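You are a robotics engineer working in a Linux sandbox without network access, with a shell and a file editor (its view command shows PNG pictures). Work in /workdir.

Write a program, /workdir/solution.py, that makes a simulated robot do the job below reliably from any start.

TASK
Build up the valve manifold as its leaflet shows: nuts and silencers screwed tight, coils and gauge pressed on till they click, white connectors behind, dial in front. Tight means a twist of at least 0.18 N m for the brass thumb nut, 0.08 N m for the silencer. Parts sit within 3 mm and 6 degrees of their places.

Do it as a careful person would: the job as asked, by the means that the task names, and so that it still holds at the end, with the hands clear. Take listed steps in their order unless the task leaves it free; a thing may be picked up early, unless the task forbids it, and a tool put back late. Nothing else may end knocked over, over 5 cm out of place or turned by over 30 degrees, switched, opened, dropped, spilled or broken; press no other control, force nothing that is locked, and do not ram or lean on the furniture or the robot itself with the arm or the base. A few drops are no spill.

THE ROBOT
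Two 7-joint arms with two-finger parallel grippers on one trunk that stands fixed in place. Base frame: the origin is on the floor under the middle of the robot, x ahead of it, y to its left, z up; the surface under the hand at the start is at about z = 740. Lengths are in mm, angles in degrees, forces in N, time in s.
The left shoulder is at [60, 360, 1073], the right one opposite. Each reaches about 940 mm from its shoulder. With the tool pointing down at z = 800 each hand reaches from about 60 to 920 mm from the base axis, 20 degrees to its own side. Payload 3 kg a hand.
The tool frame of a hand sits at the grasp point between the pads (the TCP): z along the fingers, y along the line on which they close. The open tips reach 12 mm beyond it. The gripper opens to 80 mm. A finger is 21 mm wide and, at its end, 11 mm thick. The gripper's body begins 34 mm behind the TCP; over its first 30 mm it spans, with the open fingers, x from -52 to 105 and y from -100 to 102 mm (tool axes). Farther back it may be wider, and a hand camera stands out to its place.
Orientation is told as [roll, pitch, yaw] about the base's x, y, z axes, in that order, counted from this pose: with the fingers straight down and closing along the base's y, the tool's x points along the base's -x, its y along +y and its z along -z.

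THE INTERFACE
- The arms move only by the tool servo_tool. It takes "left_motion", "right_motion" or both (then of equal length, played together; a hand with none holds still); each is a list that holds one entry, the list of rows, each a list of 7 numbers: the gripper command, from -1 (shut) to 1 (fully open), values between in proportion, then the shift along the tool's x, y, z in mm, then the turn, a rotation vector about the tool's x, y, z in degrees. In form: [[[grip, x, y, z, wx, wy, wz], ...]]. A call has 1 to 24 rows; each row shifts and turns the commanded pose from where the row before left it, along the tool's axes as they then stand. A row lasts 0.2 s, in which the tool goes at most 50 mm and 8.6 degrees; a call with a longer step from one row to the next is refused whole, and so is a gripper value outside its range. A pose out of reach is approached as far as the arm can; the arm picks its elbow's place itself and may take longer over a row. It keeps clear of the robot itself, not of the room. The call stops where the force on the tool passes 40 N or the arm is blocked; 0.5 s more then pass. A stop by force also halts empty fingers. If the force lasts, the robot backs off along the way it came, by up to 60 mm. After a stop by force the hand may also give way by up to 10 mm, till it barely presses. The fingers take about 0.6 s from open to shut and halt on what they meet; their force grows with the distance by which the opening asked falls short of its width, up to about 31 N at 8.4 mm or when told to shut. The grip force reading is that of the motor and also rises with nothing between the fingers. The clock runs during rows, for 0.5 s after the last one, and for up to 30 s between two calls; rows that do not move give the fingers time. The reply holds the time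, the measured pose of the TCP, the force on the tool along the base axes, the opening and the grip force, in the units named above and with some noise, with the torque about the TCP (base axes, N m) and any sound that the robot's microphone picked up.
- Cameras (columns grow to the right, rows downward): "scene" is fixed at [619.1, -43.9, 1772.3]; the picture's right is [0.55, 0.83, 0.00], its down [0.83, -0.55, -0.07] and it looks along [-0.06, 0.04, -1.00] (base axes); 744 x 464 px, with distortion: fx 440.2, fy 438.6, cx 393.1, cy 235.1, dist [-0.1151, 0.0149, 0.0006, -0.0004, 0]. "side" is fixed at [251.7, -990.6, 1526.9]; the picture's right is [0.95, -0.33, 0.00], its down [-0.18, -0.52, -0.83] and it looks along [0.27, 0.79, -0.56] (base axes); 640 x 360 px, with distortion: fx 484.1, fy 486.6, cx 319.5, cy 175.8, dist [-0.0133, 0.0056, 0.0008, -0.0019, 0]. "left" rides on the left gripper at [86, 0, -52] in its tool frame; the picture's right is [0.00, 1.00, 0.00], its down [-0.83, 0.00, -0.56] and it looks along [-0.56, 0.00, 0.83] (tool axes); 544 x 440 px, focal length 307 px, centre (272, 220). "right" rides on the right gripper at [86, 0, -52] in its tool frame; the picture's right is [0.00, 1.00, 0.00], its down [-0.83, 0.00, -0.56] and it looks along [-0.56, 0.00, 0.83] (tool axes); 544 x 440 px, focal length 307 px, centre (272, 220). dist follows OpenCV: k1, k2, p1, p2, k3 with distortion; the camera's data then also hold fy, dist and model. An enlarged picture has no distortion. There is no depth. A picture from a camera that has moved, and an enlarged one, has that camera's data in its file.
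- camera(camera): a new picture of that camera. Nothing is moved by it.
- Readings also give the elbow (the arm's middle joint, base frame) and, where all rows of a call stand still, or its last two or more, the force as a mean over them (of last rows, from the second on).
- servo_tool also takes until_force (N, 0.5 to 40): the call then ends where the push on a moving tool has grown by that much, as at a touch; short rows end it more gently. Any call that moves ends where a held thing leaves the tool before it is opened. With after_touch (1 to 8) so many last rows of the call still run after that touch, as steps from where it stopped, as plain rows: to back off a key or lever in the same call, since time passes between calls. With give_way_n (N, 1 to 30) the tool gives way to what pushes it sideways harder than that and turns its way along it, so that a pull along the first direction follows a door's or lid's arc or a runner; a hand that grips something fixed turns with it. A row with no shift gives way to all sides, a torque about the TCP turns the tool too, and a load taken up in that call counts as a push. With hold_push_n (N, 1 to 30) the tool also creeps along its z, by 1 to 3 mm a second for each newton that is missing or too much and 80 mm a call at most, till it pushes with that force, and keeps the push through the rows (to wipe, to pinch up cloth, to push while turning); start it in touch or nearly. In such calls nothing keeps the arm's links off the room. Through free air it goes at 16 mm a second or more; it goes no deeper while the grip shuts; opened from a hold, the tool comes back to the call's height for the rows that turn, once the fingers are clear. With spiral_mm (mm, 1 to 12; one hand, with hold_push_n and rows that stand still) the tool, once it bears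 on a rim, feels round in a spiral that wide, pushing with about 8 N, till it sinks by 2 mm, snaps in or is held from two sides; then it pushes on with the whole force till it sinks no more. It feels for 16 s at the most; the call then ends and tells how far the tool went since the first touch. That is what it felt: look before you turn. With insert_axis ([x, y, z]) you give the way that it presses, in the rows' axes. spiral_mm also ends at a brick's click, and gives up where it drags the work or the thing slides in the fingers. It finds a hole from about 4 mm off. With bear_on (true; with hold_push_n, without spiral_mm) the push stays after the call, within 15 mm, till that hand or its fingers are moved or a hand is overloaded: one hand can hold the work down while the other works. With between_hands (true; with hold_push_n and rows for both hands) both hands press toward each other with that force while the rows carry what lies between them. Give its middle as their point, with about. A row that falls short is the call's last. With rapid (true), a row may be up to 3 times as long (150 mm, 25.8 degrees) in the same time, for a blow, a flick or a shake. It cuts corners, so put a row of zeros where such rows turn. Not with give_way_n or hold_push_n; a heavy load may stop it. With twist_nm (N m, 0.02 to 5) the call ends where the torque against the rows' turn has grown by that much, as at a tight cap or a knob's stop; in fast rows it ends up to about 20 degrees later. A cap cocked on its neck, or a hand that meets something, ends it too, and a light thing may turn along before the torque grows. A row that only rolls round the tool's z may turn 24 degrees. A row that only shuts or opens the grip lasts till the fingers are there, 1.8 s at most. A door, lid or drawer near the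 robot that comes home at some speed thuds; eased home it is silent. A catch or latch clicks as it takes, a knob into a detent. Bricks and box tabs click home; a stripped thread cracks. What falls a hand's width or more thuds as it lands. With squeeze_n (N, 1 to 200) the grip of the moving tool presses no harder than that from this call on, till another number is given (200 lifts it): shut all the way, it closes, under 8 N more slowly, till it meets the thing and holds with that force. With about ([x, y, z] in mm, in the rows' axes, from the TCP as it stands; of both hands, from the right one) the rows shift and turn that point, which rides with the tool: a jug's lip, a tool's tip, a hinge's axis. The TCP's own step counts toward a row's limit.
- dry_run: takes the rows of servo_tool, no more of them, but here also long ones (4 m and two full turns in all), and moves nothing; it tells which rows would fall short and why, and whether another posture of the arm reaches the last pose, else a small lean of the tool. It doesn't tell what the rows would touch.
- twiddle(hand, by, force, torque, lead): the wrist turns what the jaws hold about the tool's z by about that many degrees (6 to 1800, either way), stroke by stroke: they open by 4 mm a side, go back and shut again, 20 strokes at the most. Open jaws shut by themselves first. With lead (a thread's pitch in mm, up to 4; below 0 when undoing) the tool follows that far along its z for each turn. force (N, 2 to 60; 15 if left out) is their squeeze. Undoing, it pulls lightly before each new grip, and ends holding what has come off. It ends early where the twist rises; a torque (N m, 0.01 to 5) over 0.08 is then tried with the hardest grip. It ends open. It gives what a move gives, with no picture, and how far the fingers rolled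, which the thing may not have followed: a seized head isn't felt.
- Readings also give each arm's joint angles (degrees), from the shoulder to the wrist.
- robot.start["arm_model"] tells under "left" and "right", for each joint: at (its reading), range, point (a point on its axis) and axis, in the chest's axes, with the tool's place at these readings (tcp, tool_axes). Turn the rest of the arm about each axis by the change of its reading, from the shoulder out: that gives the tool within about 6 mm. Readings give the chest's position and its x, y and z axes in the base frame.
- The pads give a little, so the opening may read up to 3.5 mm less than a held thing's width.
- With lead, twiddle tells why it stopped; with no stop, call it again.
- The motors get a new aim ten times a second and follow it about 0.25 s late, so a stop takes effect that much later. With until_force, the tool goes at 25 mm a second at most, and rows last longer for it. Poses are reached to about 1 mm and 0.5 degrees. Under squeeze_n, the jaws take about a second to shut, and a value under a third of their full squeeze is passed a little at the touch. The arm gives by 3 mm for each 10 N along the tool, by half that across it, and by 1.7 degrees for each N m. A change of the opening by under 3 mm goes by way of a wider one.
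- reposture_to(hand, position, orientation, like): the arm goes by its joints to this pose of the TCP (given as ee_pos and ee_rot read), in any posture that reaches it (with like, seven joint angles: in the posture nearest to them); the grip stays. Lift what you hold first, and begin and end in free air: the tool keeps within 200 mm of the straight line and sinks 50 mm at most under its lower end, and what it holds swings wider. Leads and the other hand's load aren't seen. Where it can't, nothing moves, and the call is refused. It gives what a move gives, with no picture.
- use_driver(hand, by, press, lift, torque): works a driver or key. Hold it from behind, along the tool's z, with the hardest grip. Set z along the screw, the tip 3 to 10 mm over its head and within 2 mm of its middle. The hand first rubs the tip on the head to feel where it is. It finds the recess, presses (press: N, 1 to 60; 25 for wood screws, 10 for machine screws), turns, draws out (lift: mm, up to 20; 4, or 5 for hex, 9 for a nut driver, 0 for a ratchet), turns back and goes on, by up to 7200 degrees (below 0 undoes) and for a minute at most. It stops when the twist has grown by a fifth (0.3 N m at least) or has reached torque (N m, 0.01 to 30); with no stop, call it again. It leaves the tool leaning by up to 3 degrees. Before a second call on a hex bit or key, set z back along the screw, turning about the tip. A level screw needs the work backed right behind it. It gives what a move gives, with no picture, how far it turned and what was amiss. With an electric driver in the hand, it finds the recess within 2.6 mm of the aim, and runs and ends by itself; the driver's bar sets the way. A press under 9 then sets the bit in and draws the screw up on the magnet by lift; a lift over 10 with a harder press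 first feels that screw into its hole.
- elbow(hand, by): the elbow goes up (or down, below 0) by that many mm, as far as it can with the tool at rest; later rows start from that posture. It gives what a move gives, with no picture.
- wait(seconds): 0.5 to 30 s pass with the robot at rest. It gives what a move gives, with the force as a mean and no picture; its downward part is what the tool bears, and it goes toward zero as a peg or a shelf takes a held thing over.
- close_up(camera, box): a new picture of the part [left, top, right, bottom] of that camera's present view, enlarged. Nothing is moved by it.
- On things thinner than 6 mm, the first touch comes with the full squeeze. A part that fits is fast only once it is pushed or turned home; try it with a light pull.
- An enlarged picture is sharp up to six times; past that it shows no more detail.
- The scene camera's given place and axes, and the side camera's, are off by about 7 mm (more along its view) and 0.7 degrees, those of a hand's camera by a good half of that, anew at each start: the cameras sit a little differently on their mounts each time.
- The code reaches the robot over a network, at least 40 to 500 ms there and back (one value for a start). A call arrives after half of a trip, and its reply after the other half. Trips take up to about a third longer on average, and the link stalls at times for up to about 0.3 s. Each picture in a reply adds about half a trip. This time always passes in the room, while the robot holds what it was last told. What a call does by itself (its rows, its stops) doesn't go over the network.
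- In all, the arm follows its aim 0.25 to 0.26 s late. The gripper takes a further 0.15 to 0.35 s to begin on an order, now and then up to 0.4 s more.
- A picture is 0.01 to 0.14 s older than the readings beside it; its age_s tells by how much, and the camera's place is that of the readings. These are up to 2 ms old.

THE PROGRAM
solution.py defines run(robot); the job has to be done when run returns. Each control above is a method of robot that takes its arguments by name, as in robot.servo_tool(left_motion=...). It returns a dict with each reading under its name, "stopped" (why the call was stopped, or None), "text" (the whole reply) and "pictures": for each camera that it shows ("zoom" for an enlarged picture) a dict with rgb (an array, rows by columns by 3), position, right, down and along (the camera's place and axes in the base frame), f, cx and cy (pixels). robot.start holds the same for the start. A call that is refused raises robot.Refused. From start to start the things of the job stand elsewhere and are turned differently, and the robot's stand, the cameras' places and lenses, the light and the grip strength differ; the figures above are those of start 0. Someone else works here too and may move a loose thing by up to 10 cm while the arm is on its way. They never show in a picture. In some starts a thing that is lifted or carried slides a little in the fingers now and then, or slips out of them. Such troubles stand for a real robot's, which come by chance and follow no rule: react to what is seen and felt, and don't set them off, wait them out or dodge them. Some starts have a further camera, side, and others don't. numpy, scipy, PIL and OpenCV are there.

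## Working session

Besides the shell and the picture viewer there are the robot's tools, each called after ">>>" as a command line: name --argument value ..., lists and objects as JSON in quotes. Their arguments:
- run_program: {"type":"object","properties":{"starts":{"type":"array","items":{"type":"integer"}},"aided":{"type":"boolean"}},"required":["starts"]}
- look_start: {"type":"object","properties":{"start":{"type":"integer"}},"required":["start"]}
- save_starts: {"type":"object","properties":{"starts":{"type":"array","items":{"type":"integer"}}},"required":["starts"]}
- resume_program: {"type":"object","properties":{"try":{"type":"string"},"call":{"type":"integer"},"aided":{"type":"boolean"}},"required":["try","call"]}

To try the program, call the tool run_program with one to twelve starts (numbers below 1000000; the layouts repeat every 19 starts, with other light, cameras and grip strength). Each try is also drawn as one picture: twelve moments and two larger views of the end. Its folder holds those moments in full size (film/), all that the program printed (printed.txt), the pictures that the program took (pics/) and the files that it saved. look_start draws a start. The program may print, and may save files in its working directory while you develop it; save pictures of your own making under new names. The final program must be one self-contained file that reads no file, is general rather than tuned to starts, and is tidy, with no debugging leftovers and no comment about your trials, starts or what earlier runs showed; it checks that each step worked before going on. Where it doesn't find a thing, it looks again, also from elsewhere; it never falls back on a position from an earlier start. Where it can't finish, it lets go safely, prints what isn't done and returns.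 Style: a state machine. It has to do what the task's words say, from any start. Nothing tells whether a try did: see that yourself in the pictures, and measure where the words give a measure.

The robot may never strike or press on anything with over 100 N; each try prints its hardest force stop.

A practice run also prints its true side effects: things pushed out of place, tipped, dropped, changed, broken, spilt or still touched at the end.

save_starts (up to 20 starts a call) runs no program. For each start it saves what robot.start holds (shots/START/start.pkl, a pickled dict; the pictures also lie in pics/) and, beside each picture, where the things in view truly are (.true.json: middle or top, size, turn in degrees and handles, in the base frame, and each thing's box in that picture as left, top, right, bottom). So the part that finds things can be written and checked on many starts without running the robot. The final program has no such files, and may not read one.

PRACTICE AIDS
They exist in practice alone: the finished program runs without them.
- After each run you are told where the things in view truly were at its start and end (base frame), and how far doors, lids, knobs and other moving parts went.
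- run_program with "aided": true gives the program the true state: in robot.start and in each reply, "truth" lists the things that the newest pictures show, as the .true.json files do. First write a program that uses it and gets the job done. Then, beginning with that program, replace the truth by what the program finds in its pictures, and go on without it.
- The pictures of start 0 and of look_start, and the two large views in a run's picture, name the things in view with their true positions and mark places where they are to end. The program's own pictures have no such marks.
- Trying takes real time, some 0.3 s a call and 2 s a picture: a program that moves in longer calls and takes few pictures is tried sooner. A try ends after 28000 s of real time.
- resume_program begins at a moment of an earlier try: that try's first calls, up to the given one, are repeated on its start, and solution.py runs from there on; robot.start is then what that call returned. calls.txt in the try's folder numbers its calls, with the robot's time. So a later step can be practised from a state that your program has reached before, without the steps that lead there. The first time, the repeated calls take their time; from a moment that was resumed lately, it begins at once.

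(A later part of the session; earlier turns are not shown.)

```bash
cd /workdir; cat src/70_job.py | head -520
```

```text
# ---------------------------------------------------------------- the job

MOST_SETBACKS = 18
CLICK_FORCE, FULL_SQUEEZE = 24.0, 200
# Yaw, pitch, distance and sideways offset of the pictures of the ports, for the left hand.
PORT_LOOKS = [(0, 25, 190, 85), (0, 10, 190, -85), (0, 20, 150, 0), (15, -15, 140, 0), (-90, 10, 160, 0), (-150, 0, 160, 0)]
# Place over the manifold and pitch of the pictures of the whole bench, for the left hand.
BENCH_LOOKS = [(0, 80, 10), (100, 80, 0), (110, 240, 0), (0, 240, 10)]
# The width across a screwed part, the height over its seat at which the TCP turns it, and the squeeze to tighten it.
TurningHold = collections.namedtuple("TurningHold", "width height squeeze")
TURNING_HOLDS = {"nut": TurningHold(25.4, 20.5, FULL_SQUEEZE), "silencer": TurningHold(21.8, 37.0, 26)}
# In N m: by how much a twist must pass the tight one to count, and how much of such excess ends the tightening.
TWIST_MARGIN, ENOUGH_EXCESS = 0.04, 0.25
MOST_IDLE_TWIST = 0.06
THREAD_PITCH, NEAR_GAP, LEVEL_SLACK = 1.0, 1.0, 100.0


class Job:
    """A state machine: each state is a method that does one step, checks it and returns the next state."""

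    def __init__(self, robot):
        self.robot = robot
        self.hands = [Hand(robot, side) for side in ("right", "left")]
        self.hand = self.hands[0]
        self.scene, self.is_calibrated = Scene(shift(630, 0, TABLE_Z + MANIFOLD_HEIGHT)), False
        self.seat = self.part = self.plan = self.tried = self.held = self.focus = self.stroke_ends = None
        self.surveys = self.attempts = self.turning_left = self.strain = 0
        self.setbacks, self.dead_ends = collections.Counter(), collections.Counter()

    def run(self):
        state = self.locate
        while state:
            try:
                state = state()
            except (Trouble, self.robot.Refused) as trouble:
                print(f"{state.__name__}: {trouble}")
                if self.tried is not None:
                    self.hand.shunned.append((self.tried, 50 if isinstance(trouble, OutOfReach) else 10))
                state, self.tried = None if state == self.finish else self.recover, None

    # ------------------------------------------------------------ moves that several states share

    def go(self, hand, goal, grip=None):
        """Takes a hand over the parts to a raised pose, with the other one out of its way."""
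        for arm in sorted(self.hands, key=lambda arm: arm is hand):
            if arm.is_wound_up() and not len(arm.load) or arm is not hand and distance(arm.aim, arm.park) > 10:
                self.travel(arm, arm.park, grip)
                if arm.is_wound_up():
                    arm.reposture()
        self.travel(hand, goal, grip)

    def travel(self, hand, goal, grip):
        self.hand = hand
        self.back_off()
        hand.grip = hand.grip if grip is None else grip
        hand.move(*route(self.scene, hand, goal), step=25 if len(hand.load) else 40)

    def back_off(self):
        """Takes the hand up from among the parts: an empty one first along its fingers."""
        hand = self.hand
        if distance(hand.raised(hand.aim), hand.aim) > 6:
            hand.feel(shift(z=25) @ hand.aim if len(hand.load) else hand.aim @ shift(z=-BACK), 12, 5)
            hand.move(hand.raised(hand.aim), step=20)

    def come_down(self, hand, pose, opening):
        """Brings the fingers along their z to just before a pose among the parts."""
        back, near = pose @ shift(z=-BACK), pose @ shift(z=-7)
        self.tried, self.focus = pose, pose[:3, 3]
        self.go(hand, hand.raised(back), opening)
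        if not hand.can_follow([back, pose]):
            raise OutOfReach(f"the {hand.side} hand can't take that pose")
        hand.move(back, step=15)
        hand.settle(back)
        if hand.feel(near, 4, 5):
            raise Trouble("the fingers met something on their way down")
        hand.settle(near)

    def observe(self, hand, pose, comes_first):
        """Corrects the scene from two pictures of the part: from the given pose and from another side."""
        part = self.part
        self.focus = part.centre
        aside = viewpoint(self.scene, hand, apply(part.pose, part.shape.skin[::7]), self.scene.things(part), [pose], 200)
        views = []
        for place in (pose, aside) if comes_first else (aside, pose):
            self.go(hand, place, WIDE_OPEN)
            views.append(hand.look(part.centre, 2 * part.shape.radius + 60))
        review(self.scene, views, part)
        if part not in self.scene.parts:
            raise Trouble(f"the {part.kind} is not where it was expected")

    def tip_over(self):
        """Lets go of a flat part that stands on its edge, so that it falls on its face."""
        self.hand.set_grip(self.hand.opening + 14)
        self.hand.feel(self.hand.aim @ shift(y=14), 4, 3)

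    def count_setback(self):
        """Tells whether there have been too many of them over the present seat."""
        self.setbacks[self.seat] += 1
        return self.setbacks[self.seat] > MOST_SETBACKS

    # ------------------------------------------------------------ finding things

    def locate(self):
        for aside, hand in itertools.product((0, 220), self.hands):
            middle = vec(630, aside * hand.outward, TABLE_Z + MANIFOLD_HEIGHT)
            self.go(hand, hand.facing(middle, 330, tool_down(0, 12)))
            score, manifold = match_manifold(hand.look(), shift(*middle), (130, 200), np.arange(-20, 20.1, 1.5))
            if score > 7:
                self.scene = Scene(placed(manifold, (*manifold[:2, 3], middle[2])))
                return self.calibrate
        raise Trouble("the manifold is not in sight")

    def calibrate(self):
        """Measures the manifold, and on its ports how the hands' cameras are mounted."""
        manifold, sightings = self.scene.manifold, []
        for hand in self.hands:
            middle, known = manifold[:3, 3], len(sightings)
            for yaw, pitch, away, aside in PORT_LOOKS:
                pose = hand.raised(hand.facing(middle + (0, aside * hand.outward, 0), away, tool_down(yaw * hand.outward, pitch)))
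                if hand.reaches(pose):
                    self.go(hand, pose)
                    view = hand.look(middle, 150)
                    ports = port_pixels(view, match_manifold(view, manifold, (20, 20), np.arange(-3, 3.1))[1])
                    sightings += [(view, ports)] * (len(ports) >= 6)
            if len(sightings) < known + 3:
                raise Trouble("the manifold's ports don't show")
            manifold, misfit = adjust(sightings, manifold)
            if misfit > 0.4:
                raise Trouble("the pictures of the manifold disagree")
        self.scene, self.is_calibrated = Scene(manifold), True
        return self.survey

    def survey(self):
        """Looks over the whole bench; each later time from other places."""
        scene, views = self.scene, []
        for hand in sorted(self.hands, key=lambda hand: hand is not self.hand):
            for x, y, pitch in BENCH_LOOKS:
                change = RANDOM.uniform(-1, 1, 3) * (40, 50, 45) * (self.surveys > 0)
                place = apply(scene.manifold, (x + change[0], y * hand.outward + change[1], 218))
                pose = placed(tool_down(change[2], pitch), place)
                while not is_clear(scene, hand, pose, 20) and pose[0, 3] > 400:
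                    pose = shift(-10) @ pose
                self.go(hand, pose, WIDE_OPEN)
                views.append(hand.look())
            hand.lens.gain = colour_gain(views[-len(BENCH_LOOKS)], scene.manifold)
        leaflet = find_leaflet(scene.manifold, views)
        scene.leaflet = scene.leaflet if leaflet is None else leaflet
        take_stock(scene, views, True)
        self.surveys += 1
        if self.surveys > 1 or scene.rack is None:
            return self.choose
        self.focus = apply(scene.rack, (-20, -50, 0))
        return self.search

    def search(self):
        """Looks from three sides at a crowded place, or one where something went amiss."""
        focus, self.focus = vec(*self.focus[:2], TABLE_Z + 10), None
        hand = min(self.hands, key=lambda hand: np.linalg.norm(hand.shoulder - focus) - 80 * (hand is self.hand))
        around = focus + plane_grid(*[np.arange(-90, 91, 30)] * 2).reshape(-1, 3)
        views = []
        for _ in range(3):
            self.go(hand, viewpoint(self.scene, hand, around, (), [view.tool for view in views], 240), WIDE_OPEN)
            views.append(hand.look())
        take_stock(self.scene, views, False)
        return self.choose

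    # ------------------------------------------------------------ moving a part

    def choose(self):
        """Picks the leaflet's first open step, and the way to go about it."""
        scene, self.plan, self.tried = self.scene, None, None
        self.seat = scene.next_seat()
        if self.seat is None:
            return self.inspect
        if self.count_setback():
            return self.finish
        self.part = scene.occupant(self.seat)
        if self.part:
            return self.start_screwing if self.seat.torque else self.press
        if self.seat.kind == "coil":
            armatures = [apply(part.pose, (ARMATURE_X, 0, 24)) for part in scene.parts if part.kind.endswith("valve")]
            self.seat.pose[:2, 3] = min(armatures, key=lambda point: np.linalg.norm(point - self.seat.pose[:3, 3]))[:2]
        parts = scene.loose(self.seat.kind)
        if not parts:
            return self.survey
        scene.leeway = min(1.5 * (self.dead_ends[self.seat] // 2), 4.5)
        self.plan = next_plan(scene, self.hands, self.seat)
        if self.plan is None:
            self.dead_ends[self.seat] += 1
            self.focus = parts[self.setbacks[self.seat] % len(parts)].centre
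            return self.search if self.dead_ends[self.seat] % 2 else self.survey
        return self.approach

    def approach(self):
        """Measures the part from close by, and fits the grasp to that."""
        hand, self.part, known = self.plan.hand, self.plan.part, len(self.scene.parts)
        self.tried, upward = self.plan.pick, self.part.pose[2, :3].copy()
        self.observe(hand, hand.raised(self.tried @ shift(z=-BACK)), False)
        self.tried = None
        if len(self.scene.parts) < known and self.setbacks[self.seat] < 2:
            return self.search
        if max(upward @ (self.part.pose @ twin)[2, :3] for twin in twins(self.part.kind)) < 0.9 and not self.part.shape.is_flat:
            return self.choose
        if isinstance(self.plan, Slide):
            self.plan = best_slide(self.scene, [hand], self.part, ways=[self.plan.way])
            return self.slide if self.plan else self.choose
        seats = spare_seats(self.scene, self.part) if self.plan.grasp.slack else [self.plan.seat]
        self.plan = best_plan(self.scene, [hand], self.part, seats, self.plan.cost + 4, self.plan.grasp.slack > 0)
        return self.grasp if self.plan else self.choose

    def slide(self):
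        """Draws a part along the table with the shut fingertips."""
        plan, hand = self.plan, self.plan.hand
        may_drag_rack = self.scene.bears_on_rack(plan.part)
        self.come_down(hand, plan.pick, 0)
        if not hand.feel(shift(z=-6) @ plan.pick, 4, 1.5):
            raise Trouble(f"the fingertips missed the {plan.part.kind}")
        hand.play(hand.rows([shift(z=-1.6) @ hand.aim]))
        hand.feel(shift(*plan.way * fingertip_travel(plan.part)) @ hand.aim, 10, 3)
        self.focus = plan.part.centre + plan.way / 2
        plan.part.pose = shift(*(hand.pose - plan.pick)[:2, 3] / fingertip_travel(plan.part)) @ plan.part.pose
        return self.survey if may_drag_rack else self.search

    def grasp(self):
        plan, hand = self.plan, self.plan.hand
        self.come_down(hand, plan.pick, plan.grasp.opening)
        if lean_of(plan.put) > EASY_LEAN and not hand.can_follow([hand.raised(hand.aim), hand.raised(plan.put), plan.put]):
            self.tried = plan.put
            raise OutOfReach(f"the {hand.side} hand could not set the {plan.part.kind} down")
        hand.feel(plan.pick @ shift(z=0.8), 3, 1.5)
        if apply(inverse(plan.pick), hand.pose[:3, 3])[2] < -2.5:
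            raise Trouble(f"the fingers did not get round the {plan.part.kind}")
        for squeeze in (5, FULL_SQUEEZE):
            hand.set_grip(0, squeeze_n=squeeze)
        if not hand.holds(plan.grasp.width, plan.grasp.slack):
            raise Trouble(f"the fingers missed the {plan.part.kind}")
        miss = inverse(hand.pose) @ plan.pick
        self.held = shift(miss[0, 3], 0, miss[2, 3]) @ turn(y=rotation_vector(miss)[1]) @ inverse(plan.grasp.pose)
        self.scene.parts.remove(plan.part)
        return self.carry

    def carry(self):
        plan, hand = self.plan, self.plan.hand
        hand.load, self.attempts = apply(self.held, plan.part.shape.corners), 0
        for step in (plan.way_out + UP, 12 * UP):
            if hand.feel(shift(*step) @ hand.aim, 10, 3):
                self.held = None
                raise Trouble(f"the {plan.part.kind} did not come along")
        self.go(hand, hand.raised(plan.target @ inverse(self.held)))
        return self.let_go if plan.seat.is_on_table else self.line_up

    def line_up(self):
        """Brings the part over its seat, and sees there how it sits in the fingers."""
        plan, hand, shape = self.plan, self.plan.hand, self.plan.part.shape
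        self.attempts += 1
        above = shift(z=plan.seat.entry + 8) @ plan.target @ inverse(self.held)
        if hand.feel(above, 4, 5):
            hand.feel(shift(z=12) @ hand.aim, 8, 4)
        if not hand.holds(plan.grasp.width):
            raise Trouble(f"the {plan.part.kind} slipped")
        view = hand.look(apply(hand.pose @ self.held, shape.centre), 2 * shape.radius + 30)
        seen = fit_held(shape, view.tool @ self.held, view, plan.grasp.contact)
        if seen.agreement < 0.6 * shape.least_agreement or self.attempts > 3:
            raise Trouble(f"the {plan.part.kind} can't be lined up")
        self.held = inverse(view.tool) @ seen.pose
        goal = shift(z=plan.seat.drop + 2.5) @ plan.target @ inverse(self.held)
        cloud = self.scene.cloud(plan.target[:3, 3])
        if twist(goal, above) > 5 and hand_cost(self.scene, hand, goal, cloud, plan.grasp.width, plan.grasp.width) == math.inf:
            raise Trouble(f"the {plan.part.kind} has turned too far in the fingers")
        return self.insert

    def insert(self):
        """Lowers the part by feel; where it rests on a rim, rubs it round in growing circles."""
        plan, hand, seat = self.plan, self.plan.hand, self.plan.seat
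        goal = plan.target @ inverse(self.held)
        entry = shift(z=seat.entry) @ goal
        hand.sounds, seat.passes_done = "", 0
        hand.feel(entry, 4, 4)
        hand.settle(entry)
        for radius in (0, 1.0, 1.6, 2.3, 3.0):
            if radius:
                hand.rub([apply(turn(z=angle), (radius, 0, 0)) for angle in range(0, 361, 30)] + [(0, 0)] * 2, 3)
            hand.feel(shift(z=-1.5) @ goal, 4, 1.5)
            if seat.height(hand.pose @ self.held) < seat.caught:
                break
        else:
            return self.line_up
        if "press" in seat.passes:
            if not self.has_clicked():
                hand.feel(shift(z=-18) @ hand.aim, CLICK_FORCE, 1)
            seat.passes_done = int(self.has_clicked())
        return self.release

    def release(self):
        plan, hand = self.plan, self.plan.hand
        plan.part.pose = plan.target
        if plan.seat.torque:
            plan.part.pose = shift(z=plan.seat.drop) @ plan.target
        hand.play(hand.rows([shift(z=0.6) @ hand.aim]))
        hand.set_grip(plan.grasp.width + RELEASE)
        hand.load, self.held = NO_LOAD, None
        self.scene.parts.append(plan.part)
        return self.check

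    def check(self):
        """Sees where the part has come to rest."""
        self.back_off()
        self.observe(self.hand, self.hand.aim, True)
        if self.seat.passes_done and self.seat.height(self.part.pose) > 2.2:
            self.seat.passes_done -= 1
        return self.choose

    # ------------------------------------------------------------ fastening

    def has_clicked(self):
        return bool(re.search("snap|click", self.hand.sounds))

    def press(self):
        """Presses a part home with the shut fingertips; one that takes the hardest push in silence was home before."""
        top = apply(self.part.pose, self.part.shape.corners)[:, 2].max()
        position = vec(*self.part.pose[:2, 3], top + TIP)
        hand, first, last = free_yaws(self.scene, self.hands, self.part, shift(z=-3)[:3, 3] + position, 0, 0)
        pose = placed(tool_down(np.clip(0, last, first)), position)
        self.come_down(hand, pose, 0)
        hand.sounds = ""
        is_pressed = hand.feel(shift(z=-30) @ pose, 35, 1)
        self.seat.passes_done = int(self.has_clicked() or is_pressed)
        return self.check

    def start_screwing(self):
        width, height, _ = TURNING_HOLDS[self.seat.kind]
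        position = apply(self.seat.pose, (0, 0, height))
        hand, *yaws = free_yaws(self.scene, self.hands, self.part, position, width, width + 6)
        last_height = NEAR_GAP if self.seat.passes_left[0] == "near" else -1.5
        self.turning_left = 360 * (self.seat.height(self.part.pose) - last_height) / THREAD_PITCH
        self.stroke_ends, self.strain, hand.sounds = yaws, 0, ""
        pose = placed(tool_down(yaws[0]), position)
        self.come_down(hand, pose, width + 6)
        if hand.feel(pose, 4, 2):
            raise Trouble(f"the fingers did not get round the {self.seat.kind}")
        return self.stroke

    def unwind(self):
        """Opens the fingers and rolls them back to the start of a stroke; returns the stroke's angle."""
        hand, hold = self.hand, TURNING_HOLDS[self.seat.kind]
        first, last = self.stroke_ends
        hand.set_grip(hold.width + 6)
        hand.roll(hand.lean_and_roll(hand.pose)[1] - first)
        hand.settle(placed(tool_down(first), apply(self.seat.pose, (0, 0, hold.height))))
        return first - last

    def take_hold(self, squeeze):
        self.hand.set_grip(0, squeeze_n=squeeze)
        if not self.hand.holds(TURNING_HOLDS[self.seat.kind].width):
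            raise Trouble(f"the fingers missed the {self.seat.kind}")

    def stroke(self):
        """Runs the part down its thread with a light grip, till it meets what it clamps."""
        if self.turning_left > 0:
            sweep = min(self.unwind(), self.turning_left)
            self.take_hold(12)
            if not self.hand.roll(sweep, twist_nm=0.08):
                self.turning_left -= sweep
                return self.stroke
        return {"near": self.end_pass, "level": self.slacken, "tighten": self.tighten}[self.seat.passes_left[0]]

    def slacken(self):
        """Turns a nut back a little, so that the other one can pull the bar level."""
        angle = min(self.unwind(), LEVEL_SLACK)
        self.hand.roll(angle)
        self.take_hold(FULL_SQUEEZE)
        self.hand.roll(-angle)
        return self.end_pass

    def tighten(self):
        """Turns on in small steps with a firm grip, till the twists felt are well over what counts as tight."""
        hand, seat = self.hand, self.seat
        sweep, idle = self.unwind(), hand.mean_torque()
        if abs(idle) > MOST_IDLE_TWIST:
            raise Trouble(f"the open fingers touch something beside the {seat.kind}")
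        self.take_hold(TURNING_HOLDS[seat.kind].squeeze)
        step = fine = 16 * seat.torque
        while sweep > step:
            hand.roll(step)
            if "crack" in hand.sounds:
                self.setbacks[seat] = MOST_SETBACKS
                raise Trouble(f"the thread of the {seat.kind} cracked")
            torque = hand.torque - idle
            self.strain += max(torque - seat.torque - TWIST_MARGIN, 0)
            if self.strain > ENOUGH_EXCESS:
                return self.end_pass
            sweep, self.turning_left = sweep - step, self.turning_left - step
            step = fine if torque > 0.6 * seat.torque else 3 * fine
        if self.turning_left < -400:
            raise Trouble(f"the {seat.kind} does not come tight")
        return self.stroke

    def end_pass(self):
        self.hand.set_grip(self.hand.opening + 6)
        self.part.pose = self.seat.pose.copy()
        self.seat.passes_done += 1
        return self.check

    # ------------------------------------------------------------ setbacks and the end

    def recover(self):
        """Decides what to do after a step that failed."""
        is_loaded, self.held = self.held is not None and self.hand.opening > 1, None
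        if self.count_setback() and self.setbacks[self.seat] > MOST_SETBACKS + 3:
            return self.finish
        return self.put_back if is_loaded else self.let_go

    def put_back(self):
        self.go(self.hand, self.hand.raised(shift(z=30) @ self.plan.pick))
        return self.let_go

    def let_go(self):
        """Lowers what the hand may hold till it rests, opens the fingers and withdraws."""
        hand = self.hand
        if len(hand.load):
            self.focus = hand.pose[:3, 3]
            if hand.opening > 1:
                hand.feel(shift(z=TABLE_Z - hand.outline(hand.aim)[:, 2].min() - 3) @ hand.aim, 3, 3)
        if len(hand.load) and self.part.shape.is_flat and 1 < hand.opening < 10:
            self.tip_over()
        elif hand.grip == 0:
            hand.set_grip(hand.opening + 5)
        hand.load, self.held = NO_LOAD, None
        self.back_off()
        if not self.is_calibrated:
            return self.locate
        return self.survey if self.focus is None else self.search

    def inspect(self):
        """Looks the finished work over once more."""
        for y in (100, 0, -130):
            points = apply(self.scene.manifold, plane_grid([-20, 20], [y - 50, y, y + 50], 30).reshape(-1, 3))
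            views = []
            for _ in range(2):
                self.go(self.hand, viewpoint(self.scene, self.hand, points, (), [view.tool for view in views], 200))
                views.append(self.hand.look())
            review(self.scene, views)
        return self.choose if self.scene.open_seats() else self.finish

    def finish(self):
        for seat in self.scene.open_seats():
            place = apply(inverse(self.scene.manifold), seat.pose[:3, 3]).round()
            print(f"not done: the {seat.kind} at {place} on the manifold")
        if not self.scene.open_seats():
            print("the manifold is built up")
        self.go(self.hand, self.hand.park, WIDE_OPEN)


def run(robot):
    Job(robot).run()
```

```bash
cd /workdir; sed -n 48,240p src/65_plan.py
```

```text
    if room < 1 - scene.leeway or not hand.reaches(back):
        return math.inf
    aloof = min(leaflet_room(scene, hand, pose, body) - 3, scene.leaflet_gap(fingers) + 2.5,
                leaflet_room(scene, hand, back, apply(back, BODY_POINTS)) - 3)
    if aloof < 2 - scene.leeway:
        return math.inf
    room = min(room, aloof)
    _, yaw, middle = hand.lean_and_roll(pose)
    low = body[body[:, 2] < TABLE_Z + 125]
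    trespass = abs(apply(inverse(scene.manifold), low)[:, 1]).max(initial=0) - 340
    across = hand.across(pose)
    shunned = sum(ramp(twist(pose, other), 30, 10) for other, radius in hand.shunned if distance(pose, other) < radius)
    return (4 * ramp(tight, 3, 0.6) ** 2 + 1.5 * ramp(room, 8, 1) + max(0.6 - min(tight, room), 0)
            + (lean_of(pose) / 25) ** 2
            + 0.5 * (abs(yaw - middle - 45 * hand.outward) / 120) ** 2
            + 3 * ramp(trespass, 0, 100) + ramp(across, 0, 400) + 8 * ramp(across, 190, 240) + SHUNNED_COST * shunned)


@dataclasses.dataclass
class Grasp:
    pose: np.ndarray        # of the tool, in the part's frame
    contact: np.ndarray     # the middle of where the pads touch, in the tool's frame
    width: float
    opening: float
    cost: float
    slack: float = 0.0      # how much wider the part may be held, when it stays askew


# For each way to shut on a part: the direction in the part's frame, the width there,
# the points to aim at, and how far the fingertips may pass them.
ON_Y, ON_X, ON_Z = np.eye(4), turn(z=90), turn(x=90)
BODY_HOLDS = [(ON_Y, 20, [(x, 0, 12) for x in (-4, 0, -10, 6, -17, 14)], (0, -3.5, 5, 9.5)),
              (ON_X, 56, [(0, y, 12) for y in (0, -5, 5)], (0, -3.5, 5, 9.5)),
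              (ON_Z, 24, [(x, 0, 12) for x in (-3, -10, -17)], (0, -3.5, 5))]
HOLDS = {
    "gasket": [(ON_Y, 20, [(x, 0, 1) for x in (0, 6, 12, 18, 23)], (1, 2.5, 4.5)),
               (ON_X, 56, [(0, y, 1) for y in (0, 2.5, 5, 7.5, 10)], (1, 2.5, 4.5)),
               (ON_Z, 2, [(x, 0, 1) for x in (0, 10, 20)], (2, -3))],
    "blue valve": BODY_HOLDS, "yellow valve": BODY_HOLDS, "red valve": BODY_HOLDS, "block": BODY_HOLDS,
    "bar": [(ON_X, 18, [(0, y, 4) for y in (0, 8, 16, 22, 30, 45, 60, 75, 88)], (3, 1)),
            (ON_Z, 8, [(0, y, 4) for y in (0, 16, 45)], (-1,))],
    "nut": [(ON_Y, 25.4, [(0, 0, 10)], (7.5, 4))],
    "coil": [(ON_Y, 22, [(x, 0, 12) for x in (0, -4, 4)], (0, -3.5, 5, 9.5)),
             (ON_X, 29.7, [(3.85, y, 12) for y in (0, -4, 4, -8, 8)], (1, -2, 6)),
             (ON_Z, 24, [(x, 0, 12) for x in (0, -4, 4)], (0, -3.5, 5))],
    "silencer": [(ON_Y, 21.8, [(0, 0, z) for z in (22, 16)], (6, 1, 10)), (ON_Z, 42, [(0, 0, 13)], (9, 6))],
    "gauge": [(ON_X, 20, [(0, 0, 30.3)], (4, -2, -8))]
    + [(turn(x=angle), 40, [(x, 0, 30.3) for x in (0, 3, -3, 6, -6)], (8, 4)) for angle in (0, -12, 12, -24, 24)],
}


@functools.cache
def grasps(kind):
    """All the grasps whose pads get a fair hold of the part."""
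    shape, found = SHAPES[kind], []
    for closing, width, points, depths in HOLDS[kind]:
        family = []
        for point, depth, pitch in itertools.product(points, depths, np.arange(-180, 180, 7.5)):
            slant = math.radians((pitch + 45) % 90 - 45)
            ahead = (depth - PAD_HALF * abs(math.sin(slant))) / math.cos(slant) - TIP
            pose = shift(*point) @ closing @ tool_down(0, pitch) @ shift(z=ahead)
            touched = [shape.gap(apply(pose, PAD_POINTS + (0, sign * (width / 2 - 0.7), 0))) < 0 for sign in (-1, 1)]
            pressed = PAD_POINTS[touched[0] & touched[1]]
            if len(pressed) > 3 and finger_gap(apply(inverse(pose), shape.hull), width + 3, width + 10) > 0.5:
                family.append((pose, len(pressed), pressed.mean(axis=0)))
        most = np.percentile([count for _, count, _ in family], 90)
        for (pose, count, contact), flip in itertools.product(family, HALF_TURNS):
            view = View(Lens(), pose @ flip, width)
            lever = np.linalg.norm((apply(pose, contact) - shape.centre)[:2])
            cost = (4 * max(1 - count / most, 0) ** 2 + min((lever / 18) ** 2, lever / 14) + 0.9 * (width > 29)
                    + 2 * (not view.covers(view.project(shape.corners), 15).any()))
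            if count > 0.1 * most:
                found += [Grasp(pose @ flip, apply(flip, contact), width, width + 2 * play, cost + extra)
                          for play, extra in ((5, 0), (2, 1))]
    return found


@functools.cache
def rough_grasps(kind):
    """Grasps that are askew to a flat part, so that it may turn as the fingers shut."""
    shape, found = SHAPES[kind], []
    for closing, width, points, _ in HOLDS[kind][:-1]:
        sides = apply(inverse(shift(*shape.centre) @ closing), shape.hull)[:, 1]
        for point, depth, yaw, roll, pitch in itertools.product(points, (2, 5, 9), range(-30, 31, 15),
                                                                range(-16, 17, 8), range(-180, 180, 15)):
            pose = shift(*point) @ closing @ turn(z=yaw) @ turn(x=roll) @ tool_down(0, pitch) @ shift(z=depth - TIP)
            x, y, z = apply(inverse(pose), shape.hull).T
            is_padded, passed = (abs(x) < PAD_HALF - 1) & (z < TIP - 1), y[(abs(x) < PAD_HALF + 2) & (z < TIP + 2)]
            count = min((is_padded & (sign * sides > width / 2 - 0.1)).sum() for sign in (-1, 1))
            if count > 8 and (yaw or roll):
                span, cost = np.ptp(passed), 3 * ramp(count, 25, 8) + (yaw / 25) ** 2 + (roll / 15) ** 2
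                pose = pose @ shift(y=passed.min() + span / 2)
                found += [Grasp(pose @ flip, TIP * UP, width, span + 5, cost, max(span - width, 1)) for flip in HALF_TURNS]
    return found


def free_yaws(scene, hands, part, position, width, opening):
    """The hand that can turn farthest while it points down at the part, and its first and last yaw."""
    cloud, options = scene.cloud(position, part), []
    for margin, limit in ((2.2, SHUNNED_COST), (0.3, math.inf)):
        for hand in hands:
            yaws = hand.lean_and_roll(placed(DOWN, position))[2] + np.arange(140, -141, -10)
            costs = {yaw: hand_cost(scene, hand, placed(tool_down(yaw), position), cloud, width, opening, margin)
                     for yaw in yaws}
            for is_free, span in itertools.groupby(yaws, lambda yaw: costs[yaw] < limit):
                span = list(span)
                if is_free and len(span) > 3:
                    options.append((len(span) + 3 * hand.outward * np.sign(position[1]), hand, span[0], span[-1]))
        if options:
            return max(options, key=lambda option: option[0])[1:]
    raise Trouble(f"no room to work on the {part.kind}")


# ---------------------------------------------------------------- choosing what to move

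LIFTS = np.r_[0.5:6:0.5, 6:14:1.5, 16:50:4]


@dataclasses.dataclass
class Plan:
    """Which hand takes a part how, and to which seat."""

    hand: Hand
    part: Part
    grasp: Grasp
    start: np.ndarray       # the part's pose, and the same at the seat, turned to suit the grasp
    target: np.ndarray
    seat: Seat
    way_out: np.ndarray
    cost: float

    @property
    def pick(self):
        return self.start @ self.grasp.pose

    @property
    def put(self):
        return self.target @ self.grasp.pose


def lying_over(scene, shape, pose, *without):
    """The loose parts that a shape would meet if it were lifted straight up from that pose."""
    skin, found = apply(pose, shape.skin), []
    for other in scene.loose():
        if other not in without and np.linalg.norm((other.centre - skin.mean(0))[:2]) < shape.radius + other.shape.radius:
            local, upward = apply(inverse(other.pose), skin), other.pose[2, :3]
            below = local[(other.shape.gap(local) > -0.5) | (not without)]
            if sum((other.shape.gap(below + lift * upward) < -0.8).sum() > 2 for lift in LIFTS) > 0:
                found.append(other)
    return found


def way_out_of(scene, part):
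    """The shortest sideways step after which nothing fixed is over the part, or None."""
    skin, loose = apply(part.pose, part.shape.skin), scene.loose() + [part]
    skin = skin[scene.gaps(skin, *loose) > -0.7]
    steps = [vec(0, 0, 0)]
    if not scene.floors(part.shape, part.pose):
        steps += [apply(turn(z=angle), (length, 0, 1.5)) for length in (6, 12) for angle in range(0, 360, 45)]
    for step in steps:
        stops = [step / 2, step] + [step + UP * lift for lift in LIFTS[3::3]]
        if all(scene.gaps(skin + stop, *loose).min() > -0.8 for stop in stops):
            return step
    return None if len(steps) > 1 else steps[0]


def tilted(shape, pose, grasp):
    """A pose on the table, tilted so that the hand need lean less, though not so far that the part would tip over."""
    tool = pose @ grasp.pose
    if lean_of(tool) <= EASY_LEAN:
        return pose
    axis = unit(swing(tool[:3, 2], -UP))
    corners = apply(pose, shape.corners) - apply(pose, shape.solids[0].centre)
    feet = corners[corners[:, 2] < corners[:, 2].min() + 0.5]
    tipping = math.degrees(math.atan2((feet @ np.cross(axis, UP)).max(), -feet[0, 2]))
    angle = min(lean_of(tool) - EASY_LEAN, 0.6 * tipping, MOST_TILT)
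    return shape.resting(turn(*axis * max(angle, 0)) @ pose, apply(pose, shape.centre))


class Planner:
    """Finds the least awkward way to bring a part to one of some seats, from wherever it may lie."""

    def __init__(self, scene, hands, part, seats, is_rough=False):
        self.scene, self.hands, self.part, self.seats, self.turns = scene, hands, part, seats, twins(part.kind)
        self.grasps = rough_grasps(part.kind) if is_rough else grasps(part.kind)
        self.axes = np.array([grasp.pose[:3, 2] for grasp in self.grasps])
        self.clouds = [scene.cloud(seat.pose[:3, 3], part) for seat in seats]
        bounds = [seat.cost + self.lean_costs(seat.pose, MOST_TILT * seat.is_on_table) for seat in seats]
        # For each hand, grasp and seat the least that it can cost there; the true cost once that is known.
        self.end_costs = {hand: np.reshape(bounds, (len(seats), len(self.grasps))).T.copy() for hand in hands}

    def lean_costs(self, pose, tilt=0):
        downward = np.max([-self.axes @ (pose @ twin)[2, :3] for twin in self.turns], axis=0)
```

```bash
cd /workdir; cat src/30_view.py src/32_colour.py src/40_fit.py
```

```text
# ---------------------------------------------------------------- pictures

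CAMERA_IN_TOOL = np.array([[0, -0.8264, -0.5631, 86], [1, 0, 0, 0],
                           [0, -0.5631, 0.8264, -52], [0, 0, 0, 1]])
PICTURE_SIZE, FOCAL = vec(544, 440), 307


class Lens:
    """What is learnt about a hand's camera: its true mount and its colour cast."""

    def __init__(self):
        self.mount = CAMERA_IN_TOOL.copy()
        self.gain = np.ones(3, np.float32)


class View:
    """What a hand's camera takes in at a pose and an opening of the hand, with the picture if there is one."""

    def __init__(self, lens, tool, opening, picture=None):
        self.lens, self.tool, self.opening = lens, tool, opening
        self.focal, self.size, self.centre = FOCAL, PICTURE_SIZE, PICTURE_SIZE / 2 - 0.5
        self.maps = {}
        if picture is not None:
            self.rgb = np.asarray(picture["rgb"], np.uint8)
            self.focal, self.size = picture["f"], vec(*self.rgb.shape[1::-1])
            self.centre = vec(picture["cx"], picture["cy"]) - 0.5

    @property
    def camera(self):
        return self.tool @ self.lens.mount

    def project(self, points):
        local = apply(inverse(self.camera), points)
        return self.centre + self.focal * local[..., :2] / np.maximum(local[..., 2:], 1.0)

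    def rays(self, pixels):
        flat = (np.asarray(pixels, float) - self.centre) / self.focal
        return np.concatenate([flat, np.ones_like(flat[..., :1])], -1) @ self.camera[:3, :3].T

    def onto(self, pixels, height):
        """Where the rays of these pixels meet a level plane."""
        eye, rays = self.camera[:3, 3], self.rays(pixels)
        return eye + rays * ((height - eye[2]) / np.minimum(rays[..., 2:], -1e-3))

    def scale(self, points):
        """Pixels per mm at these points."""
        return self.focal / np.maximum(apply(inverse(self.camera), points)[..., 2], 1.0)

    @property
    def magnification(self):
        """Pixels per mm on the bench, in the middle of the picture."""
        return float(self.scale(self.onto(self.size / 2, TABLE_Z + 10)))

    def covers(self, pixels, margin=2):
        return np.all((pixels >= margin) & (pixels <= self.size - 1 - margin), axis=-1)

    def grey(self):
        return cv2.cvtColor(self.rgb, cv2.COLOR_RGB2GRAY).astype(np.float32)

    def smoothed(self, step=1.0):
        """Colours without the camera's cast, blurred to suit samples that many pixels apart."""
        sigma = 0.6 if step < 1.5 else 1.0 if step < 3 else 1.8
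        if sigma not in self.maps:
            self.maps[sigma] = cv2.GaussianBlur(self.rgb.astype(np.float32), (0, 0), sigma) * (self.lens.gain / 255)
        return self.maps[sigma]


def sample(image, pixels):
    pixels = np.asarray(pixels, np.float32)
    return cv2.remap(image, pixels[..., 0], pixels[..., 1], cv2.INTER_LINEAR,
                     borderMode=cv2.BORDER_REPLICATE)


def plane_grid(xs, ys, z=0.0):
    x, y = np.meshgrid(xs, ys, indexing="ij")
    return np.stack([x, y, np.full(x.shape, z)], axis=-1)


def disc(radius):
    size = 2 * int(round(radius)) + 1
    return cv2.getStructuringElement(cv2.MORPH_ELLIPSE, (size, size))


HUES = {"orange": (13.3, 6, 0.45), "red": (2.8, 6, 0.5), "yellow": (48, 7, 0.55), "brass": (40.5, 6.5, 0.42),
        "green": (131, 25, 0.25), "blue": (218, 12, 0.45)}
GREYS = ("steel", "white", "black")
TABLE_COLOUR = vec(155, 148, 136)


def ramp(values, low, high):
    return np.clip((values - low) / (high - low), 0, 1)


def likeness(colours, name):
    """From 0 to 1, how much each colour looks like the named one."""
    hue, saturation, value = cv2.split(cv2.cvtColor(np.ascontiguousarray(colours, np.float32), cv2.COLOR_RGB2HSV))
    if name in HUES:
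        middle, width, least = HUES[name]
        off = abs((hue - middle + 180) % 360 - 180)
        vivid = ramp(saturation, least - 0.12, least + 0.05) * ramp(value, 0.06, 0.14)
        return vivid * ramp(off, 1.4 * width, 0.7 * width)
    if name == "black":
        return ramp(value, 0.4, 0.27) * ramp(saturation * value, 0.07, 0.035)
    warmth = (colours[..., 0] - colours[..., 2]) / (value + 0.02)
    if name == "white":
        return ramp(value, 0.22, 0.4) * ramp(saturation, 0.22, 0.14) * ramp(warmth, 0.1, 0.05) * ramp(warmth, -0.08, -0.03)
    return ramp(saturation, 0.4, 0.28) * ramp(warmth, 0.07, 0.0)


def colour_gain(view, manifold):
    """The gains that give the table around the manifold its proper colour."""
    grid = plane_grid(np.r_[-95:-55:4, 50:125:4], np.arange(-250, 250, 4), -MANIFOLD_HEIGHT)
    pixels = view.project(apply(manifold, grid))
    colours = sample(view.rgb.astype(np.float32) + 1, pixels)[view.covers(pixels)]
    brightness = colours.mean(axis=1, keepdims=True)
    return (TABLE_COLOUR / np.median(colours / brightness, axis=0) / np.median(brightness)).astype(np.float32)


# ---------------------------------------------------------------- fitting shapes to pictures

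FREE = vec(0.01, 0.01, 0.01, 0.01, 0.01, 0.01)
LEVEL = vec(0.01, 0.01, 50, 50, 50, 0.01)
BETWEEN_PADS = vec(10, 5, 0.1, 5, 0.5, 5)
ALONG_PADS = vec(0.05, 5, 0.1, 5, 0.5, 5)
LENGTHWISE_STEPS = (0, -5, 5, -10, 10, -15, 15, -20, 20)


@functools.cache
def finger_solids(opening):
    half = opening / 2
    outlines = ([(-7, half), (11.5, half), (11.5, half + 15), (-7, half + 15)],
                [(-36, half + 9), (-7, half + 6), (-7, half + 16), (-25, half + 26), (-36, half + 26)])
    return [Solid([(z, sign * y) for z, y in outline][::sign], -10, 10, None, turn(y=-90))
            for outline in outlines for sign in (1, -1)]


def in_sight(view, points, others, grow=1.0):
    """Which points are in the picture, and hidden neither by the fingers nor by other things."""
    eye = view.camera[:3, 3]
    seen = view.covers(view.project(points), 4) & ((points - eye) @ view.camera[:3, 2] > 20)
    middle = points.mean(axis=0)
    spread = np.linalg.norm(points - middle, axis=1).max()
    sight = unit(eye - middle)
    for solids, pose, margin in [(finger_solids(round(view.opening)), view.tool, grow)] + [(s.solids, p, -0.6) for s, p in others]:
        back = inverse(pose)
        centres = apply(pose, [solid.centre for solid in solids]) - middle
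        aside = np.linalg.norm(np.cross(centres, sight), axis=1)
        for solid, offset in zip(solids, aside):
            if offset < solid.radius + spread + 2:
                seen &= ~solid.hides(apply(back, points), apply(back, eye), margin)
    return seen


class Edges:
    """The edges that one view shows near those of a shape in a pose."""

    def __init__(self, shape, pose, view, others, reach):
        eye = apply(inverse(pose), view.camera[:3, 3])
        sight = eye - shape.points
        first, second = ((normals * sight).sum(axis=1) > 0 for normals in (shape.first, shape.second))
        chosen = np.flatnonzero((first != second) | (first & second & ~shape.blends))
        for solid in shape.solids:
            chosen = chosen[~solid.hides(shape.points[chosen], eye, -0.5)]
        self.total = len(chosen)
        if len(chosen):
            chosen = chosen[in_sight(view, apply(pose, shape.points[chosen]), others)]
        self.count = len(chosen)
        if not self.count:
            return
        self.index, self.shape = chosen, shape
        local = shape.points[chosen]
        points = apply(pose, local)
        across = unit(np.cross(shape.tangents[chosen], sight[chosen]))
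        across *= np.sign((across * shape.outward[chosen]).sum(axis=1, keepdims=True) + 1e-9)
        self.jacobian = np.c_[across, np.radians(np.cross(local - shape.centre, across))]
        self.pixel = float(1 / view.scale(points).mean())
        step = max(0.7 * self.pixel, reach / 12)
        span = math.ceil(reach / step) + 3
        offsets = np.arange(-span, span + 1) * step
        lines = local[:, None] + offsets[:, None] * across[:, None]
        along = shape.tangents[chosen][:, None] * np.where(shape.is_ring[chosen], 0.3, 0.6)[:, None, None]
        image = view.smoothed(step / self.pixel)
        colours = np.mean([sample(image, view.project(apply(pose, lines + k * along))) for k in (-1, 0, 1)], axis=0)
        roots = np.sqrt(colours + 0.02)
        change = np.linalg.norm(roots[:, 2:] - roots[:, :-2], axis=-1)
        strength = change / (change + 0.035)
        like = np.zeros(colours.shape[:2], np.float32)
        for colour in set(shape.colours[chosen]):
            rows = shape.colours[chosen] == colour
            like[rows] = np.maximum(likeness(colours[rows], colour), 0.4 * (colour in ("steel", "white")))
        self.is_outline = (first != second)[chosen] | shape.is_ring[chosen]
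        inside, outside = np.maximum(like[:, :-6], like[:, 1:-5]), np.minimum(like[:, 6:], like[:, 5:-1])
        fits = np.where(self.is_outline[:, None], inside * (1 - 0.5 * outside), np.maximum(inside, outside))
        before, here, after = change[:, 1:-3], change[:, 2:-2], change[:, 3:-1]
        peaks = strength[:, 2:-2] * (0.15 + 0.85 * fits) * (here > before) * (here >= after)
        places = offsets[3:-3] + step * np.clip(0.5 * (after - before) / (2 * here - before - after + 1e-6), -0.5, 0.5)
        best = np.argsort(-peaks, axis=1)[:, :4]
        self.places, self.peaks = np.take_along_axis(places, best, 1), np.take_along_axis(peaks, best, 1)

    def support(self):
        """For each edge point, how well the picture bears it out, from 0 to 1."""
        width = math.hypot(self.shape.roughness, 0.7 * self.pixel)
        return (self.peaks * np.exp(-0.5 * (self.places / width) ** 2)).max(axis=1)


def nudge(shape, pose, change):
    """The pose shifted and turned about the shape's centre, in its own axes."""
    return pose @ shift(*(shape.centre + change[:3])) @ turn(*change[3:]) @ shift(*-shape.centre)


def refine(shape, pose, views, others=(), reach=3.0, stiffness=FREE, frame=None):
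    """Moves the shape till its edges lie on those of the views.

    stiffness weighs the shifts and turns that lead away from the given pose, along the axes
    of the frame, or else along those of the base and about the shape's centre.
    """
    start = pose
    frame = shift(*apply(pose, shape.centre)) if frame is None else frame
    lever = np.cross(np.eye(3), apply(inverse(pose), frame[:3, 3]) - shape.centre).T
    to_frame = np.kron(np.eye(2), (inverse(frame) @ pose)[:3, :3])
    to_frame[:3, 3:] = to_frame[:3, :3] @ np.radians(lever)
    spring = to_frame.T @ np.diag(stiffness) @ to_frame
    for reach in [r for r in (reach, reach / 2, reach / 4) if r > 1.2] + [1.2, 0.8]:
        found = [edges for edges in (Edges(shape, pose, view, others, max(reach, 2 / view.scale(pose[:3, 3])))
                                     for view in views) if edges.count]
        if not found:
            break
        jacobian, places, peaks = (np.concatenate([getattr(edges, name) for edges in found])
                                   for name in ("jacobian", "places", "peaks"))
        blur = np.concatenate([np.full(edges.count, 0.7 * edges.pixel) for edges in found])[:, None]
        back = np.r_[apply(inverse(pose) @ start, shape.centre) - shape.centre, rotation_vector(inverse(pose) @ start)]
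        change = np.zeros(6)
        for width in np.geomspace(0.6 * reach, 0.2 * reach, 8):
            variance = width ** 2 + blur ** 2
            weights = peaks ** 2 * np.exp(-0.5 * (places - (jacobian @ change)[:, None]) ** 2 / variance)
            weights /= (weights.sum(axis=1, keepdims=True) + 0.08) * variance * 20
            change = np.linalg.solve((jacobian.T * weights.sum(axis=1)) @ jacobian + spring,
                                     jacobian.T @ (weights * places).sum(axis=1) + spring @ back)
        pose = nudge(shape, pose, change)
    return pose


class Fit:
    """A pose of a shape, and how well some views bear it out."""

    def __init__(self, shape, pose, views, others=()):
        self.shape, self.pose, self.views, self.others = shape, pose, views, others
        found = [Edges(shape, pose, view, others, max(1.2, 2.5 / view.scale(pose[:3, 3]))) for view in views]
        found = [edges for edges in found if edges.count > 0.2 * edges.total]
        support = np.concatenate([[0]] + [edges.support() for edges in found])
        weights = np.concatenate([[1]] + [np.where(edges.is_outline, 1, 0.5) / edges.pixel for edges in found])
        self.agreement, self.weight = float(support @ weights / weights.sum()), weights.sum()

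    def merit(self):
        """A measure for choosing between poses of one thing; it counts the colours of small features too."""
        total = (self.agreement - 0.12) * self.weight * (1 + 0.1 * max(self.pose[2, 2], 0))
        features = [patch for patch in self.shape.patches if patch[0] != self.shape.colour]
        for view, (colour, points, areas) in itertools.product(self.views, features):
            eye, placed_points = apply(inverse(self.pose), view.camera[:3, 3]), apply(self.pose, points)
            seen = in_sight(view, placed_points, self.others) & ~self.shape.solids[0].hides(points, eye, -0.3)
            like = likeness(sample(view.smoothed(), view.project(placed_points)[None]), colour)[0]
            total += 0.2 * view.scale(self.pose[:3, 3]) * (seen * np.maximum(areas @ unit(eye), 0)) @ (like - 0.4)
        return total


@functools.cache
def lookalikes(shape):
    """The turns that leave a shape's main body about where it was."""
    body, found = shape.solids[0], []
    for rotation in Rotation.create_group("O").as_rotvec(degrees=True):
        change = shift(*body.centre) @ turn(*rotation) @ shift(*-body.centre)
        if body.gap(apply(change, body.corners)).max() < 2.5:
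            found.append(change)
    return found


def righted(shape, pose):
    """The pose turned into the shape's nearest rest."""
    up = min(shape.rests @ pose[:3, :3].T, key=lambda rest: angle_between(rest, UP))
    return placed(turn(*swing(up, UP)) @ pose, pose[:3, 3])


def laid_down(shape, pose, eye, floor):
    """The pose at rest that looks about the same from the eye, or None.

    The shape stands upright with its origin at the floor's height, or without one lies on the table.
    """
    centre = apply(pose, shape.centre)
    level = shape.resting(righted(shape, pose) if floor is None else turn(*swing(pose[:3, 2], UP)) @ pose, centre)
    if floor is not None:
        level[2, 3] = floor
    rise = apply(level, shape.centre)[2] - centre[2]
    if twist(level, pose) > 9 or not -5 < rise < 8:
        return None
    return shift(*(rise * (centre - eye)[:2] / (centre - eye)[2])) @ level


def fit(shape, pose, views, others, floors):
    """The best fit near a pose.

    It also tries the shape moved along its length, turned round, and at rest on the table or a floor.
    """
    pose = refine(shape, pose, views, others)
    if shape.is_flat:
        starts = [pose @ shift(*step * np.eye(3)[shape.main_axis]) for step in LENGTHWISE_STEPS]
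        pose = max((Fit(shape, refine(shape, start, views, others), views, others) for start in starts),
                   key=lambda option: option.agreement).pose
    turned = [Fit(shape, pose @ change, views, others) for change in lookalikes(shape)]
    fits = []
    for option in sorted(turned, key=lambda option: -option.merit)[:1 + len(turned) // 8]:
        free = refine(shape, option.pose, views, others, 2.0)
        if apply(free, shape.corners)[:, 2].min() > TABLE_Z - 1.5:
            fits.append(Fit(shape, free, views, others))
        for floor in (None, *floors):
            level = laid_down(shape, free, views[-1].camera[:3, 3], floor)
            if level is not None:
                fits.append(Fit(shape, refine(shape, level, views, others, 2.0, LEVEL), views, others))
                fits[-1].merit *= 1.07
    return max(fits, key=lambda option: option.merit, default=Fit(shape, pose, (), others))


def fit_held(shape, pose, view, contact):
    """The best fit of a part that may have slid between the pads, or swivelled about their contact.

    One view tells little of depth, so a slide along the pads is believed only if it is plain to see.
    """
    closing = view.tool[:3, 1]
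    sideways = unit(np.cross(closing, UP))
    frame = shift(*apply(view.tool, contact))
    frame[:3, :3] = np.stack([sideways, closing, np.cross(sideways, closing)], axis=1)
    changes = [(0, drop, angle, BETWEEN_PADS) for drop in (0, -3, 3, 7, 11) for angle in (0, -10, 10, -22, 22)]
    changes += [(step, drop, 0, ALONG_PADS) for step in LENGTHWISE_STEPS for drop in (0, 4)]
    options = []
    for step, drop, angle, stiffness in changes:
        start = frame @ shift(step, 0, -drop) @ turn(y=angle) @ inverse(frame) @ pose
        result = Fit(shape, refine(shape, start, [view], (), 3.0, stiffness, frame), [view])
        doubt = 0.05 * bool(options) + 0.012 * abs(drop) + 0.006 * abs(angle) + 0.05 * (stiffness is ALONG_PADS)
        if stiffness is BETWEEN_PADS or abs(apply(result.pose - pose, shape.centre) @ sideways) > 2.5:
            options.append((result.agreement * (1 - doubt), result))
    return max(options, key=lambda option: option[0])[1]
```

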